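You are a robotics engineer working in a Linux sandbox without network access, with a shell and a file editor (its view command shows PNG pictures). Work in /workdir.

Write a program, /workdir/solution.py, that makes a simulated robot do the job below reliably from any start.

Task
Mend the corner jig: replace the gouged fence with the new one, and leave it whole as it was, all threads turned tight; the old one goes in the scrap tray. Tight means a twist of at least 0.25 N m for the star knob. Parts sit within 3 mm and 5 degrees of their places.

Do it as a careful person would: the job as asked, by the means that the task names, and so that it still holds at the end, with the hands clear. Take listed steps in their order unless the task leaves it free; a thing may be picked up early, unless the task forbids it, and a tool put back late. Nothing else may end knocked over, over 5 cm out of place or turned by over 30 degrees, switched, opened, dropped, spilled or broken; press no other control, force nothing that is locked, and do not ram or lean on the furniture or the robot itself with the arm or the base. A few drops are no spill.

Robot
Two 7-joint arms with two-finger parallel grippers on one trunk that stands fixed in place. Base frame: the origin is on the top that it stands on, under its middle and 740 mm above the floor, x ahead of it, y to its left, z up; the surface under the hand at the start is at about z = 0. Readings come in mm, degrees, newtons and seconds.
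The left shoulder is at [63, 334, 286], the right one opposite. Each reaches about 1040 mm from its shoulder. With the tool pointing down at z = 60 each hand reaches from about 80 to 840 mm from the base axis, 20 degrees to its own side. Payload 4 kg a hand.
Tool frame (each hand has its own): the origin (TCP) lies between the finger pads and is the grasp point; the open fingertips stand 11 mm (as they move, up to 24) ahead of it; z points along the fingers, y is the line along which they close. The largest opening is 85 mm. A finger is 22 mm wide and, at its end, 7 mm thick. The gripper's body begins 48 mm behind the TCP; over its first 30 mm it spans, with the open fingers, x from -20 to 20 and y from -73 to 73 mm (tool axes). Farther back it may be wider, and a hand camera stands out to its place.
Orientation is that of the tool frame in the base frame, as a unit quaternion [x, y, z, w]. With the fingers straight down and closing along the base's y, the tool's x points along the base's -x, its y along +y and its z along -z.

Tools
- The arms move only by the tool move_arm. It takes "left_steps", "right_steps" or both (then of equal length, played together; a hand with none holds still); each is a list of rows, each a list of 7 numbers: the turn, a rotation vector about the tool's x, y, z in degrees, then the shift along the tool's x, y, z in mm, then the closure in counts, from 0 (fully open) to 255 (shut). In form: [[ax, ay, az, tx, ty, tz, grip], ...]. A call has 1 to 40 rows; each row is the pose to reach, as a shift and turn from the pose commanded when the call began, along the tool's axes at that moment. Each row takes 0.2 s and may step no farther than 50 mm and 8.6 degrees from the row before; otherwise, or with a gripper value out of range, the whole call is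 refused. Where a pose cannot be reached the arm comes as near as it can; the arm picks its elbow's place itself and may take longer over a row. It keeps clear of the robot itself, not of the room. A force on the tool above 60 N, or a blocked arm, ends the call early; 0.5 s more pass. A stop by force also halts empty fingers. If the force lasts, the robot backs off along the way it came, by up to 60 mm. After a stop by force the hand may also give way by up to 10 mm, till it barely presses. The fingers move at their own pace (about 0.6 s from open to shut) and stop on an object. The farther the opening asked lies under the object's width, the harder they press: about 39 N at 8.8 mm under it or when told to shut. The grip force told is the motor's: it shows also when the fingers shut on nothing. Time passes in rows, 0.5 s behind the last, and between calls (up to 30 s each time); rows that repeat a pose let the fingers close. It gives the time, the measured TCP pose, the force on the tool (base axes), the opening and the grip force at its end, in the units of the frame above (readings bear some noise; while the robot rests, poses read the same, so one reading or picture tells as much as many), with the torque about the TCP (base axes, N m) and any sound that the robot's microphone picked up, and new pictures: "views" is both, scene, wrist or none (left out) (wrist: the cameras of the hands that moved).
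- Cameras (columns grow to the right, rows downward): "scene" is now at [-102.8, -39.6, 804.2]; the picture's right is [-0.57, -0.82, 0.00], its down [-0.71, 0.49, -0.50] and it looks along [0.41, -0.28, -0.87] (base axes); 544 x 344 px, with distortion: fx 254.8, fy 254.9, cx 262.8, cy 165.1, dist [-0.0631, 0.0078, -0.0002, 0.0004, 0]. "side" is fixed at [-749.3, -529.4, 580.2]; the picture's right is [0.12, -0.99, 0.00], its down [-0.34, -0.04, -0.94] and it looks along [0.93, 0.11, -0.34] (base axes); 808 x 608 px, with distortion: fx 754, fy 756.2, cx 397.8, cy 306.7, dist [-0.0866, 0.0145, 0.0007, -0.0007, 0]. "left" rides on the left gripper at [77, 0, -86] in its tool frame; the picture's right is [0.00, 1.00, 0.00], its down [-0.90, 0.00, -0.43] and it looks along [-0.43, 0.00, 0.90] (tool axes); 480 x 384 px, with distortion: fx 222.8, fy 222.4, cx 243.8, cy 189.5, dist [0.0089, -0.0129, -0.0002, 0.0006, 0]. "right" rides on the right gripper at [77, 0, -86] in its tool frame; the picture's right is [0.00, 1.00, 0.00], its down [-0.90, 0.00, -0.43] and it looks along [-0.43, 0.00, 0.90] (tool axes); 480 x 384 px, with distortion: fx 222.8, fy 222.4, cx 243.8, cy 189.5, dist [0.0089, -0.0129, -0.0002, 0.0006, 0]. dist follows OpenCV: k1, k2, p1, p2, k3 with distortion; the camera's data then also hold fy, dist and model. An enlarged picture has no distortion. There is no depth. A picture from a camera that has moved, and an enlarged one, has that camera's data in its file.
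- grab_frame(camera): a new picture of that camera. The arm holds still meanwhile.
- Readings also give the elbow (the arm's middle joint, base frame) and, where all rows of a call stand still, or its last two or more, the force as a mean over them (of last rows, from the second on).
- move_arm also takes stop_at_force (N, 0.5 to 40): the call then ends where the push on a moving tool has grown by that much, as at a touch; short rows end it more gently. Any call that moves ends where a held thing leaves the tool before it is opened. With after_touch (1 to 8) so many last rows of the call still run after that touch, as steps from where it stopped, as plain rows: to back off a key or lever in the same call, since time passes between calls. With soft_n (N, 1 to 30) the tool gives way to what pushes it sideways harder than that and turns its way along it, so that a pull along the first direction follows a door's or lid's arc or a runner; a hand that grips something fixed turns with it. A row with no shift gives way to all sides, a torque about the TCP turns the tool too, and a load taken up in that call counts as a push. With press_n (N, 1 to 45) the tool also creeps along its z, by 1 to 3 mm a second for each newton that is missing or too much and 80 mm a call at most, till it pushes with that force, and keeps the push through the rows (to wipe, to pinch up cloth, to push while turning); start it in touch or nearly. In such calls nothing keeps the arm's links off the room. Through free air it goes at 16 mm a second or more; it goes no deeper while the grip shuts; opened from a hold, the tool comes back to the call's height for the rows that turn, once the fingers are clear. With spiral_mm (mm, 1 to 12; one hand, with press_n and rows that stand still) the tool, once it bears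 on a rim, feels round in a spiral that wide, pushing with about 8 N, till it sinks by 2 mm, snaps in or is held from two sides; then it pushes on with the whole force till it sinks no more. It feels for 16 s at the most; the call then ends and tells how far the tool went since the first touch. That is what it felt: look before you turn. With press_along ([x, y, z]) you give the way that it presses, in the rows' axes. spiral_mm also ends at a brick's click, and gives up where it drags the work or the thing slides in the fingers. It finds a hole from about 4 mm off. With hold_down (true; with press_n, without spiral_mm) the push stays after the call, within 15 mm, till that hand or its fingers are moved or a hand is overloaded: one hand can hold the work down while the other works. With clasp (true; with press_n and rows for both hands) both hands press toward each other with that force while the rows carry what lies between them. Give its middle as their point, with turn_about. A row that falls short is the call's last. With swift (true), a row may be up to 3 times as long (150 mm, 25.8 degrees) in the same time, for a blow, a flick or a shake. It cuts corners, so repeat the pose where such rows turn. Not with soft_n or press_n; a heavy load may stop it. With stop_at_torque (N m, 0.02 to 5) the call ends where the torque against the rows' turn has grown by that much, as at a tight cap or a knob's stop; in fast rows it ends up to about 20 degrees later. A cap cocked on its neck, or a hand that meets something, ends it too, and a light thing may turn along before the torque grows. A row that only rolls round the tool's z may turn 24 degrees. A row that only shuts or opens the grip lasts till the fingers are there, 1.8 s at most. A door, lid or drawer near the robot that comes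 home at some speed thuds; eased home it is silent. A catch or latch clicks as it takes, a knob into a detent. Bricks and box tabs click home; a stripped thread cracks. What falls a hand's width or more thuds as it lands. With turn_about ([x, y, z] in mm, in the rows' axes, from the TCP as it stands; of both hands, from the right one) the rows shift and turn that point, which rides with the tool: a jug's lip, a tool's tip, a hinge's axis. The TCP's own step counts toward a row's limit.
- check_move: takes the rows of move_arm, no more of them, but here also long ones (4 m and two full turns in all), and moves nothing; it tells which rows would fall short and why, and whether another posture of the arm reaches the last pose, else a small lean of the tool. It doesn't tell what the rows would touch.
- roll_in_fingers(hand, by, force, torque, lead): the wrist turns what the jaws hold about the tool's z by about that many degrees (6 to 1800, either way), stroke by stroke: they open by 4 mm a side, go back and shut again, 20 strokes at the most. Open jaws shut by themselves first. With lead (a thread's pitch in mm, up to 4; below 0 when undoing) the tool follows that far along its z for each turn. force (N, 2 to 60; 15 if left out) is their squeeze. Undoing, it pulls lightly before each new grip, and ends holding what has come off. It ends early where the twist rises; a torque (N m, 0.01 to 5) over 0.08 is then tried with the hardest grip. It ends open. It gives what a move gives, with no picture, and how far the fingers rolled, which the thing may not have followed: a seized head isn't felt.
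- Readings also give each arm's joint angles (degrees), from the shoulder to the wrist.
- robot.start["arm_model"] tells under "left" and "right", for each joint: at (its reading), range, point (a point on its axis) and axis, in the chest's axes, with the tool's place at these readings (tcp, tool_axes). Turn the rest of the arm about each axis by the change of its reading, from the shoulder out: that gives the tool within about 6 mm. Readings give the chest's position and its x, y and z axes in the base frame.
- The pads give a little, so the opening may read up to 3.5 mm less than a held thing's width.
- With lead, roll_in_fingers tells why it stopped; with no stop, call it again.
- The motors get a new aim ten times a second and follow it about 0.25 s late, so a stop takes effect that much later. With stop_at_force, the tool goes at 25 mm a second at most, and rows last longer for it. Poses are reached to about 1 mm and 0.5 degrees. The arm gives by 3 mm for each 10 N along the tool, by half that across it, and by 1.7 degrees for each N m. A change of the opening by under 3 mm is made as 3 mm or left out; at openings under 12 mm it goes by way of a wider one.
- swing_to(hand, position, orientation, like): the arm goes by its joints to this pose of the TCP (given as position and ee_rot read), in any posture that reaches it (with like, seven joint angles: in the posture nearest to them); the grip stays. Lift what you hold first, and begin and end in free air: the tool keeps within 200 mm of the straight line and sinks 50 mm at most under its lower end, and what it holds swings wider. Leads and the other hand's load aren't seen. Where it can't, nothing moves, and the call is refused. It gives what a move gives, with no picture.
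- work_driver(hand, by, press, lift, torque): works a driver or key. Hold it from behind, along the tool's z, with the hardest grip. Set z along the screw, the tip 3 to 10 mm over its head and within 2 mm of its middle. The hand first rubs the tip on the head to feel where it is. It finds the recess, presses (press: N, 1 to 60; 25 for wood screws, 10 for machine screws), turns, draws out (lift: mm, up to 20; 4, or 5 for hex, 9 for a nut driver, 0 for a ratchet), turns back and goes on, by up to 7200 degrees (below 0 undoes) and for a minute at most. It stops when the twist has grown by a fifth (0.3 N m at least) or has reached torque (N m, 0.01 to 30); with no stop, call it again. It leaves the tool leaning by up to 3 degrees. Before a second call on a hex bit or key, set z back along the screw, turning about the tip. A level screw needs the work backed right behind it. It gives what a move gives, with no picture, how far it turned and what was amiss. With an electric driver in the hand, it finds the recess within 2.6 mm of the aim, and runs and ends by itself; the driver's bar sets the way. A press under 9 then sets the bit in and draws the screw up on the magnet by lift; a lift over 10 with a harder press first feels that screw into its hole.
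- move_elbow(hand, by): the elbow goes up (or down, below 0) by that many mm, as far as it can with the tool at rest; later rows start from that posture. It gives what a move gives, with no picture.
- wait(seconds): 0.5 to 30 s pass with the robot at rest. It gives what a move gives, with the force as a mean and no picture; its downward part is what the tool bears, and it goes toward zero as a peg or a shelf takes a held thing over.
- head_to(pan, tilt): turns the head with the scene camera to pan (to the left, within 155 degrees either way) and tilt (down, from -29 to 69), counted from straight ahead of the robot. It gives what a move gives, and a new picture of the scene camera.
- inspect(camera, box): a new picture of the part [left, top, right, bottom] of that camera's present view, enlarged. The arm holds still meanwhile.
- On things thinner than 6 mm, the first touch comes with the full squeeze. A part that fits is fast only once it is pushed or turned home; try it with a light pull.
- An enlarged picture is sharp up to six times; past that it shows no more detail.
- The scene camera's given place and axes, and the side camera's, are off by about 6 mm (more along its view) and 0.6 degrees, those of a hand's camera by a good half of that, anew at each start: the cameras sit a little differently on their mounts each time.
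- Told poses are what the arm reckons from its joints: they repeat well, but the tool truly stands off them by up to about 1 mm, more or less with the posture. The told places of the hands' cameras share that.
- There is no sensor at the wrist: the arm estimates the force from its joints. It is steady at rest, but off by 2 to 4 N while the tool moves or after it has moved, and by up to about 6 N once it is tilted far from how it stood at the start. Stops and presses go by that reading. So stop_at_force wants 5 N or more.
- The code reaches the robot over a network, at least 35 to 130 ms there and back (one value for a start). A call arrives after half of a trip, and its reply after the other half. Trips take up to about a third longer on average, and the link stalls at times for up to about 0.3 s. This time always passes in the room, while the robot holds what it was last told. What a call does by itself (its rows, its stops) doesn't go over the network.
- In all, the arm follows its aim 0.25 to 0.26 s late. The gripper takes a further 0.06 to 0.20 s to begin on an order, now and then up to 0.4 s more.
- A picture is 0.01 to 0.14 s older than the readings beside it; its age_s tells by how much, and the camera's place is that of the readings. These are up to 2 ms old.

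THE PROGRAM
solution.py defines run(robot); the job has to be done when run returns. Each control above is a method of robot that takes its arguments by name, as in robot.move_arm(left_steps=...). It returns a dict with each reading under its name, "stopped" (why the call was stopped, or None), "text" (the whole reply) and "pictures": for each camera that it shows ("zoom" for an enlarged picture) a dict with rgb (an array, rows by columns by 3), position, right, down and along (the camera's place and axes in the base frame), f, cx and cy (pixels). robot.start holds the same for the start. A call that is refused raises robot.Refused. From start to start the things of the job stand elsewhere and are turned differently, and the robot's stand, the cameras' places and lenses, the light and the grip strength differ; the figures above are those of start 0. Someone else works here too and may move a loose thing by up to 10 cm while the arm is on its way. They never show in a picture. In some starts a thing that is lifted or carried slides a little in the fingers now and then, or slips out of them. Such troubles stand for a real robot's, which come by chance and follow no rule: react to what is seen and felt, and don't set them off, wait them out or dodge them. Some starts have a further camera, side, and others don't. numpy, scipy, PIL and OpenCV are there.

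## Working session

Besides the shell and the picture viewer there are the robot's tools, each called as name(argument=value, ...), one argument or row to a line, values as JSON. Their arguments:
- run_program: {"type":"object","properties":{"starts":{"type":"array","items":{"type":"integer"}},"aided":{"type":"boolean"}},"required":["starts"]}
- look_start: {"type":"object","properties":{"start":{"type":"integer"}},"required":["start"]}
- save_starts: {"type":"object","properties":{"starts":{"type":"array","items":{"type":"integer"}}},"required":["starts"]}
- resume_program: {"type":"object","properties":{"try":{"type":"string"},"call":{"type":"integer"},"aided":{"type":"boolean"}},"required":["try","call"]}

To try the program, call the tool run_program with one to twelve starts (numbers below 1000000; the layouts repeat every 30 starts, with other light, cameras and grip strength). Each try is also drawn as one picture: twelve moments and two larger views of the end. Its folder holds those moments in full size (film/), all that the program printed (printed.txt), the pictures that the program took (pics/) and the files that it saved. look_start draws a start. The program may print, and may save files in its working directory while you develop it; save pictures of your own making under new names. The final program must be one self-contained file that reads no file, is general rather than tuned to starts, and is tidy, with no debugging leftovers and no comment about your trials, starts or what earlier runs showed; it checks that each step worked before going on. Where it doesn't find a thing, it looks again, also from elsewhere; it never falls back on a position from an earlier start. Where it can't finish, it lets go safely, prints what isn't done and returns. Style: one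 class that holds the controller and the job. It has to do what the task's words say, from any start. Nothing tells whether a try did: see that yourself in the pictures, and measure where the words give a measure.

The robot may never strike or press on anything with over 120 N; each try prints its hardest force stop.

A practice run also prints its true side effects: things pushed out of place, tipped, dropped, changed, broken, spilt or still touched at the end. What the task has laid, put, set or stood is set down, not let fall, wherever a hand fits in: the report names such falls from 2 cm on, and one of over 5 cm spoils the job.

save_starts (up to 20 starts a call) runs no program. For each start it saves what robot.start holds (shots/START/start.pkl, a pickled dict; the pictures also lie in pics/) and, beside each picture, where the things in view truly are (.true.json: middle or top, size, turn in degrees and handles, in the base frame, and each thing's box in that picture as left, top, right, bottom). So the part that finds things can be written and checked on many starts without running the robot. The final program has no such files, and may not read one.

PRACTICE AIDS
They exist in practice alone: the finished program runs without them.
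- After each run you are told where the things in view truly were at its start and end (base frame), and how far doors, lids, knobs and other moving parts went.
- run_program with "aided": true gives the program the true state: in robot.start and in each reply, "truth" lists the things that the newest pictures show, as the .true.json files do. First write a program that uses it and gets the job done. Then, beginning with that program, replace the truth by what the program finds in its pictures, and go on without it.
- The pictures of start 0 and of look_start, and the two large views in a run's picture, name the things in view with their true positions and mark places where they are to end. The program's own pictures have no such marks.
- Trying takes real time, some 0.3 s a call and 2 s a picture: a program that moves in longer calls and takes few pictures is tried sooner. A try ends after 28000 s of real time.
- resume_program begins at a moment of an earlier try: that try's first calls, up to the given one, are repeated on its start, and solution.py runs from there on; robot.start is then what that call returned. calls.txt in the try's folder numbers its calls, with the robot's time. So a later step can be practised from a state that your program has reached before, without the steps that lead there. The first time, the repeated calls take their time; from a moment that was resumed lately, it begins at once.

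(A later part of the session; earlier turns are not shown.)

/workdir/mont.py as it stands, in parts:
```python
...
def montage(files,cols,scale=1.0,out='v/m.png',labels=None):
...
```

```bash
cd /workdir && ls && cat geo.py && cat base.py && cat mont.py && cat v/sets.txt
```

```text
base.py
geo.py
lst.py
mont.py
pics
runs
shots
solution.py
start0
t1.py
t2.py
t3.py
t4.py
t5.py
t6.py
v
import numpy as np, cv2, pickle, json
def project(pic, P):
    P = np.asarray(P, float); d = P - np.asarray(pic['position'])
    z = d @ np.asarray(pic['along']); zz = np.where(z > 1e-3, z, np.nan)
    x = d @ np.asarray(pic['right']) / zz; y = d @ np.asarray(pic['down']) / zz
    k1, k2, p1, p2, k3 = pic.get('dist', [0] * 5)
    r2 = x * x + y * y; g = 1 + k1 * r2 + k2 * r2 * r2
    g = np.where(r2 > 2.6, np.nan, g)
    xd = x * g + 2 * p1 * x * y + p2 * (r2 + 2 * x * x); yd = y * g + p1 * (r2 + 2 * y * y) + 2 * p2 * x * y
    return np.stack([pic['f'] * xd + pic['cx'] - 0.5, pic.get('fy', pic['f']) * yd + pic['cy'] - 0.5], -1)
def ortho(pic, x0, x1, y0, y1, z, res):
    xs = np.arange(x0, x1, res); ys = np.arange(y1, y0, -res)
    X, Y = np.meshgrid(xs, ys)
    uv = np.nan_to_num(project(pic, np.stack([X, Y, np.full_like(X, z)], -1)), nan=-10).astype(np.float32)
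    return cv2.remap(pic['rgb'], uv[..., 0], uv[..., 1], cv2.INTER_LINEAR)
def start(s): return pickle.load(open(f'/workdir/shots/{s}/start.pkl', 'rb'))
from scipy.spatial.transform import Rotation as Rot
import glob
def load(f):
    p = json.load(open(f[:-4] + '.json')); p['rgb'] = cv2.imread(f)[..., ::-1].copy()
    for k in ('position', 'right', 'down', 'along'): p[k] = np.array(p[k], float)
    return p
def fixed(pic, c):
    A = np.stack([pic['right'], pic['down'], pic['along']], 1)
    U, _, Vt = np.linalg.svd(A); A = U @ Vt
    q = dict(pic); q['position'] = pic['position'] + A @ c[:3]
    A = A @ Rot.from_rotvec(c[3:6], degrees=True).as_matrix()
    q['right'], q['down'], q['along'] = A.T
    return q
def place(pose, P):
    P = np.asarray(P, float); a = np.radians(pose[2]); c, s = np.cos(a), np.sin(a)
    return np.stack([pose[0] + c * P[..., 0] - s * P[..., 1], pose[1] + s * P[..., 0] + c * P[..., 1], P[..., 2]], -1)
def flat(pic, pose, u0, u1, v0, v1, z, res):
    U, V = np.meshgrid(np.arange(u0, u1, res), np.arange(v1, v0, -res))
    uv = np.nan_to_num(project(pic, place(pose, np.stack([U, V, np.full_like(U, z)], -1))), nan=-10).astype(np.float32)
    return cv2.remap(pic['rgb'], uv[..., 0], uv[..., 1], cv2.INTER_LINEAR)
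import os, sys, pickle, time
import numpy as np, cv2
from scipy.spatial.transform import Rotation as Rot

def down(yaw, tilt=0.0):
    """yaw: heading of the camera's look (deg); tilt>0 leans fingers toward the heading"""
    return (Rot.from_euler('z', yaw, degrees=True) * Rot.from_euler('y', 180 - tilt, degrees=True)).as_matrix()

class B:
    def __init__(s, robot):
        s.r = robot; s.last = robot.start; s.grip = 0; s.n = 0; s.h='right'
    def pose(s):
        return np.array(s.last[s.h+'_position'], float), Rot.from_quat(s.last[s.h+'_ee_rot']).as_matrix()
    def rows(s, p, R, grip, step=40, astep=8):
        p0, R0 = s.pose()
        d = R0.T @ (np.array(p, float) - p0); rv = Rot.from_matrix(R0.T @ R).as_rotvec(degrees=True)
        n = int(max(1, np.ceil(np.linalg.norm(d) / step), np.ceil(np.linalg.norm(rv) / astep)))
        return [[*map(float, rv * k / n), *map(float, d * k / n), grip] for k in range(1, n + 1)]
    def go(s, p, R=None, grip=None, step=40, hold=0, **kw):
        if R is None: R = s.pose()[1]
        if grip is not None: s.grip = grip
        rows = s.rows(p, R, s.grip, step)
        rows += [rows[-1]] * hold
        s.last = s.r.move_arm(**{s.h+'_steps': rows[:40]}, **kw)
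        s.rep('go', p)
        return s.last
    def rep(s, *a):
        L = s.last; h=s.h
        print(*[np.round(x,1) if isinstance(x,(np.ndarray,list,tuple)) else x for x in a], '| t', L['time'], L[h+'_position'], 'F', L[h+'_wrist_force'], 'T', L[h+'_torque'], 'w', L[h+'_gripper_width'], L[h+'_finger_force'], 'J', L[h+'_joint angles'], L['stopped'])
    def save(s, name, rep):
        pickle.dump(rep, open(name + '.pkl', 'wb'))
    def snap(s, name, cam='right'):
        rep = s.r.grab_frame(camera=cam); s.save(name, rep); return rep
    def zoom(s, name, box, cam='right'):
        rep = s.r.inspect(camera=cam, box=box); s.save(name, rep); return rep
    def settle(s, p, R, n=3):
        for k in range(n):
            p0, R0 = s.pose()
            e = np.array(p) - p0; a = Rot.from_matrix(R @ R0.T).as_rotvec(degrees=True)
            print('   err', e.round(2), a.round(2))
            if np.linalg.norm(e) < 0.25 and np.linalg.norm(a) < 0.15: break
            s.last = s.r.move_arm(right_steps=s.rows(p, R, s.grip))
    def raw(s, rows, tag='raw', **kw):
        s.last = s.r.move_arm(right_steps=[[float(x) for x in r[:6]] + [int(r[6])] for r in rows], **kw)
        s.grip = int(rows[-1][6])
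        s.rep(tag); return s.last
    def quad(s, name):
        s.snap(name)
def tr(rep, names=('star knob','clamp bar','gouged fence','new fence')):
    print('    ', [(t['name'], t['centre'], t['yaw'], t['tilt']) for t in rep.get('truth', []) if 'centre' in t and t['name'] in names])
def cnt(w): return int(round((85.3 - w) / 85.3 * 255))
def J(u, v, z, o=(361.3, -388.2)):
    return np.array([o[0] + (u + v) * .70711, o[1] + (v - u) * .70711, z])
import sys,cv2,numpy as np
def montage(files,cols,scale=1.0,out='v/m.png',labels=None):
    ims=[cv2.imread(f) if isinstance(f,str) else f for f in files]
    h=max(i.shape[0] for i in ims); w=max(i.shape[1] for i in ims)
    h=int(h*scale);w=int(w*scale)
    rows=(len(ims)+cols-1)//cols
    M=np.zeros((rows*h,cols*w,3),np.uint8)
    for k,i in enumerate(ims):
        i=cv2.resize(i,None,fx=scale,fy=scale,interpolation=cv2.INTER_AREA if scale<1 else cv2.INTER_CUBIC)[:h,:w].copy()
        lab=labels[k] if labels else (files[k] if isinstance(files[k],str) else str(k))
        cv2.putText(i,str(lab)[-40:],(3,14),0,0.45,(0,255,255),1)
        M[k//cols*h:k//cols*h+i.shape[0],k%cols*w:k%cols*w+i.shape[1]]=i
    cv2.imwrite(out,M)
if __name__=='__main__':
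    montage(sys.argv[4:],int(sys.argv[2]),float(sys.argv[3]),sys.argv[1])
runs/009_start1
runs/009_start13
runs/009_start14
runs/009_start2
runs/009_start22
runs/009_start23
runs/009_start3
runs/009_start4
runs/009_start5
runs/009_start7
runs/009_start8
runs/009_start9
```

```bash
cd /workdir && cat solution.py && cat t4.py && cat t6.py && ls runs runs/009_start1 runs/009_start1/pics
```

```text
import os, sys, pickle, time
import numpy as np, cv2
from scipy.spatial.transform import Rotation as Rot

def down(yaw, tilt=0.0):
    """yaw: heading of the camera's look (deg); tilt>0 leans fingers toward the heading"""
    return (Rot.from_euler('z', yaw, degrees=True) * Rot.from_euler('y', 180 - tilt, degrees=True)).as_matrix()

class B:
    def __init__(s, robot):
        s.r = robot; s.last = robot.start; s.grip = 0; s.n = 0; s.h='right'
    def pose(s):
        return np.array(s.last[s.h+'_position'], float), Rot.from_quat(s.last[s.h+'_ee_rot']).as_matrix()
    def rows(s, p, R, grip, step=40, astep=8):
        p0, R0 = s.pose()
        d = R0.T @ (np.array(p, float) - p0); rv = Rot.from_matrix(R0.T @ R).as_rotvec(degrees=True)
        n = int(max(1, np.ceil(np.linalg.norm(d) / step), np.ceil(np.linalg.norm(rv) / astep)))
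        return [[*map(float, rv * k / n), *map(float, d * k / n), grip] for k in range(1, n + 1)]
    def go(s, p, R=None, grip=None, step=40, hold=0, **kw):
        if R is None: R = s.pose()[1]
        if grip is not None: s.grip = grip
        rows = s.rows(p, R, s.grip, step)
        rows += [rows[-1]] * hold
        s.last = s.r.move_arm(**{s.h+'_steps': rows[:40]}, **kw)
        s.rep('go', p)
        return s.last
    def rep(s, *a):
        L = s.last; h=s.h
        print(*[np.round(x,1) if isinstance(x,(np.ndarray,list,tuple)) else x for x in a], '| t', L['time'], L[h+'_position'], 'F', L[h+'_wrist_force'], 'T', L[h+'_torque'], 'w', L[h+'_gripper_width'], L[h+'_finger_force'], 'J', L[h+'_joint angles'], L['stopped'])
    def save(s, name, rep):
        pickle.dump(rep, open(name + '.pkl', 'wb'))
    def snap(s, name, cam='right'):
        rep = s.r.grab_frame(camera=cam); s.save(name, rep); return rep
    def zoom(s, name, box, cam='right'):
        rep = s.r.inspect(camera=cam, box=box); s.save(name, rep); return rep
    def settle(s, p, R, n=3):
        for k in range(n):
            p0, R0 = s.pose()
            e = np.array(p) - p0; a = Rot.from_matrix(R @ R0.T).as_rotvec(degrees=True)
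            print('   err', e.round(2), a.round(2))
            if np.linalg.norm(e) < 0.25 and np.linalg.norm(a) < 0.15: break
            s.last = s.r.move_arm(right_steps=s.rows(p, R, s.grip))
    def raw(s, rows, tag='raw', **kw):
        s.last = s.r.move_arm(right_steps=[[float(x) for x in r[:6]] + [int(r[6])] for r in rows], **kw)
        s.grip = int(rows[-1][6])
        s.rep(tag); return s.last
    def quad(s, name):
        s.snap(name)
def tr(rep, names=('star knob','clamp bar','gouged fence','new fence')):
    print('    ', [(t['name'], t['centre'], t['yaw'], t['tilt']) for t in rep.get('truth', []) if 'centre' in t and t['name'] in names])
def cnt(w): return int(round((85.3 - w) / 85.3 * 255))
def J(u, v, z, o=(361.3, -388.2)):
    return np.array([o[0] + (u + v) * .70711, o[1] + (v - u) * .70711, z])

def run(robot):
    b = B(robot); b.rep = lambda *a: None
    T = {t['name']: t for t in robot.start['truth'] if 'centre' in t}
    pickle.dump(robot.start['truth'], open('truth.pkl', 'wb'))
    b.h = 'left'; p, R = b.pose()
    b.go(p + [0, 0, 40], R); b.go([210, 190, 480], R); print(b.last['left_position'], b.last['left_joint angles'], b.last['left_elbow'])
    b.h = 'right'; p, R = b.pose()
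    b.go([p[0], p[1], 330], R)
    for be, r in [(-35, 430), (-5, 400), (25, 340), (55, 290)]:
        b.go([60 + r * np.cos(np.radians(be)), -330 + r * np.sin(np.radians(be)), 330], down(be + 90), views='wrist')
        print(b.last['right_joint angles'], b.last['stopped'])
    o = T['jig plate']['centre'][:2]
    b.go(J(0, -30, 330, o), down(135))
    for yaw, u, v, z in [(135, -70, -20, 190), (50, 70, -20, 120), (135, 0, -40, 100), (215, 70, -50, 190), (290, 30, -20, 110)]:
        b.go(J(u, v, z, o), down(yaw), views='wrist')
        print(b.last['right_joint angles'], b.last['stopped'])
from geo import *
from scipy.optimize import least_squares
from scipy import ndimage as ni
from mont import montage
np.set_printoptions(suppress=True,linewidth=200)
cal=np.load('v/cal0.npy'); c=cal[:6]
g=place([cal[6],cal[7],-45],[-22.5,27.5,0]); pose=np.array([g[0],g[1],-45]); print(pose)
GRID=np.array([(u,v,17) for u in range(-40,86,25) for v in range(-65,11,25)],float)
def circle(pic,pose,u,v,z,r,sign=1,chan=None):
    im=flat(pic,pose,u-8,u+8.01,v-8.01,v+8,z,0.1).astype(np.float32)
    im=im.mean(2) if chan is None else im@np.array(chan,np.float32)
    if (im==0).mean()>0.02: return None
    im=cv2.GaussianBlur(im,(0,0),1.2); cx=cy=80.
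    a=np.radians(np.arange(0,360,7.5))
    for it in range(3):
        rs=np.arange(r*10-12,r*10+12,0.5)
        pr=ni.map_coordinates(im,[cy+np.outer(np.sin(a),rs),cx+np.outer(np.cos(a),rs)],order=1)
        gr=np.gradient(pr,axis=1)*sign; k=gr.argmax(1)
        X=cx+np.cos(a)*rs[k]; Y=cy+np.sin(a)*rs[k]
        s=least_squares(lambda q:np.hypot(X-q[0],Y-q[1])-q[2],[cx,cy,r*10],loss='cauchy',f_scale=1)
        cx,cy=s.x[:2]; r=s.x[2]/10
    return np.array([u+(cx-80)/10,v-(cy-80)/10,r,np.median(abs(s.fun))/10])
def pnp(pic):
    o=[(G,circle(pic,pose,*G,2.4)) for G in GRID]; o=[(G,m) for G,m in o if m is not None and m[3]<0.12 and 2<m[2]<2.8]
    P=place(pose,np.array([G for G,m in o])); uv=project(pic,place(pose,np.array([[m[0],m[1],17] for G,m in o])))
    s=least_squares(lambda x:np.r_[(project(fixed(pic,x),P)-uv).ravel()/0.15,x[:3]/1.0,x[3:]/0.1],np.zeros(6),loss='soft_l1')
    print('pnp',len(o),s.x.round(2),'r',np.median([m[2] for G,m in o]).round(2))
    return fixed(pic,s.x)
def edge(pic,pose,p0,p1,z,chan=None,rng=3):
    p0=np.array(p0,float);p1=np.array(p1,float); d=(p1-p0)/np.linalg.norm(p1-p0); n=np.array([d[1],-d[0]])
    t=np.linspace(0,1,40)[:,None]; s=np.arange(-rng,rng,0.05)
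    Q=(p0+t*(p1-p0))[:,None]+s[None,:,None]*n
    uv=np.nan_to_num(project(pic,place(pose,np.dstack([Q,np.full(Q.shape[:2],z)]))),nan=-10).astype(np.float32)
    im=pic['rgb'].astype(np.float32); im=im.mean(2) if chan is None else im@np.array(chan,np.float32)
    pr=ni.map_coordinates(im,[uv[...,1],uv[...,0]],order=3,cval=np.nan)
    out=[]
    for part in (pr[:20],pr[20:]):
        gr=abs(ni.gaussian_filter1d(part.mean(0),6,order=1))
        if np.isnan(gr).any(): return None
        out.append(((p0+p1)/2+n*s[gr.argmax()])@abs(n))
    return np.round(out,2)
if __name__=='__main__':
  L=lambda n: fixed(load(f'runs/006_start0/pics/{n}.png'),c)
  ims=[]
  for n in '256_right 257_zoom 260_right 264_right'.split():
    p=pnp(L(n)); print(n,'plate', [edge(p,pose,a,b,17,rng=4) for a,b in [((-100,85),(40,85)),((-100,-85),(60,-85)),((-120,-40),(-120,40)),((120,-60),(120,60))]])
    ims.append(flat(p,pose,35,55,48,68,52,0.1)); ims.append(flat(p,pose,-98,-78,-40,-20,52,0.1)); ims.append(flat(p,pose,-98,-78,48,68,17,0.1))
  for n in '216_right 217_zoom 221_right 222_zoom 223_zoom 237_right 238_zoom 241_right 242_zoom 243_zoom'.split():
    p=pnp(L(n)); print(n,'studs',circle(p,pose,45,58,52,2.5,-1,[0,.5,.5]),circle(p,pose,-88,-30,52,2.5,-1,[0,.5,.5]))
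    ims.append(flat(p,pose,35,55,48,68,52,0.1)); ims.append(flat(p,pose,-98,-78,-40,-20,52,0.1))
  ims=[i[...,::-1].copy() for i in ims]
  for i in ims: cv2.drawMarker(i,(100,100),(0,255,0),cv2.MARKER_CROSS,60,1)
  ims=[i for i in ims if i.mean()>10]
  montage(ims,9,1,'v/m1.png')
from geo import *; from mont import montage
def truth(s,name):
    for f in glob.glob(f'shots/{s}/pics/*.true.json'):
        for t in json.load(open(f))['things']:
            if t['name']==name and 'centre' in t: return t
def poly(im,pic,P,col):
    uv=project(pic,np.array(P,float))
    if np.isfinite(uv).all(): cv2.polylines(im,[np.int32(uv*16)],True,col,1,cv2.LINE_AA,4)
def box(im,pic,lo,hi,col,T=lambda p:p):
    c=np.array([[lo[0],lo[1]],[hi[0],lo[1]],[hi[0],hi[1]],[lo[0],hi[1]]])
    for z in (lo[2],hi[2]): poly(im,pic,T(np.c_[c,[z]*4]),col)
    for q in c: poly(im,pic,T(np.array([[*q,lo[2]],[*q,hi[2]]])),col)
if __name__=='__main__':
  ims=[]
  for s in (1,2,5,12):
    st=start(s); pic=st['pictures']['side']; im=pic['rgb'][...,::-1].copy(); t=truth(s,'jig leaflet'); ps=[*t['centre'][:2],t['yaw']]
    poly(im,pic,place(ps,[[-210,-96,0],[210,-96,0],[210,50,265],[-210,50,265]]),(0,0,255))
    poly(im,pic,place(ps,[[-210,-96,0],[210,-96,0],[210,96,0],[-210,96,0]]),(255,0,0))
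    box(im,pic,(-85,-35,0),(75,35,100),(0,255,0))
    poly(im,pic,[[0,0,100],[-120,0,800]],(0,255,255))
    a=np.radians(np.arange(0,360,20))
    for z in (0,150,286): poly(im,pic,np.c_[60+48*np.cos(a),-330+48*np.sin(a),np.full(len(a),z)],(255,0,255))
    for h in ('left','right'):
        p=np.array(st[h+'_position']); R=Rot.from_quat(st[h+'_ee_rot']).as_matrix(); T=lambda P:P@R.T+p
        box(im,pic,(55,-22,-125),(105,22,-75),(0,255,0),T); box(im,pic,(-20,-73,-78),(20,73,-30),(255,255,0),T); box(im,pic,(-45,-45,-170),(75,45,-140),(0,128,255),T)
    ims.append(im)
  montage(ims,2,1,'v/m1.png')
runs:
003_start0
004_start1
005_start0
006_start0
007_start0
008_start0
009_start1
009_start13
009_start14
009_start2
009_start22
009_start23
009_start3
009_start4
009_start5
009_start7
009_start8
009_start9

runs/009_start1:
calls.txt
film
film.png
pics
printed.txt
solution.py
truth.pkl

runs/009_start1/pics:
000_left.json
000_left.png
000_right.json
000_right.png
000_scene.json
000_scene.png
000_side.json
000_side.png
004_right.json
004_right.png
006_right.json
006_right.png
007_right.json
007_right.png
009_right.json
009_right.png
011_right.json
011_right.png
013_right.json
013_right.png
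014_right.json
014_right.png
016_right.json
016_right.png
017_right.json
017_right.png
```

```bash
cd /workdir && python3 - <<'E'
import glob
from mont import montage
sets=open('v/sets.txt').read().split()
fs=[];lab=[]
for s in sets[:6]:
    f=sorted(glob.glob(s+'/pics/*_right.png'))[1:5]; fs+=f; lab+=[s[9:]]*4
montage(fs,4,0.8,'v/m1.png',lab)
fs=[];lab=[]
for s in sets[6:]:
    f=sorted(glob.glob(s+'/pics/*_right.png'))[1:5]; fs+=f; lab+=[s[9:]]*4
montage(fs,4,0.8,'v/m2.png',lab)
E
```

```text
(no output)
```

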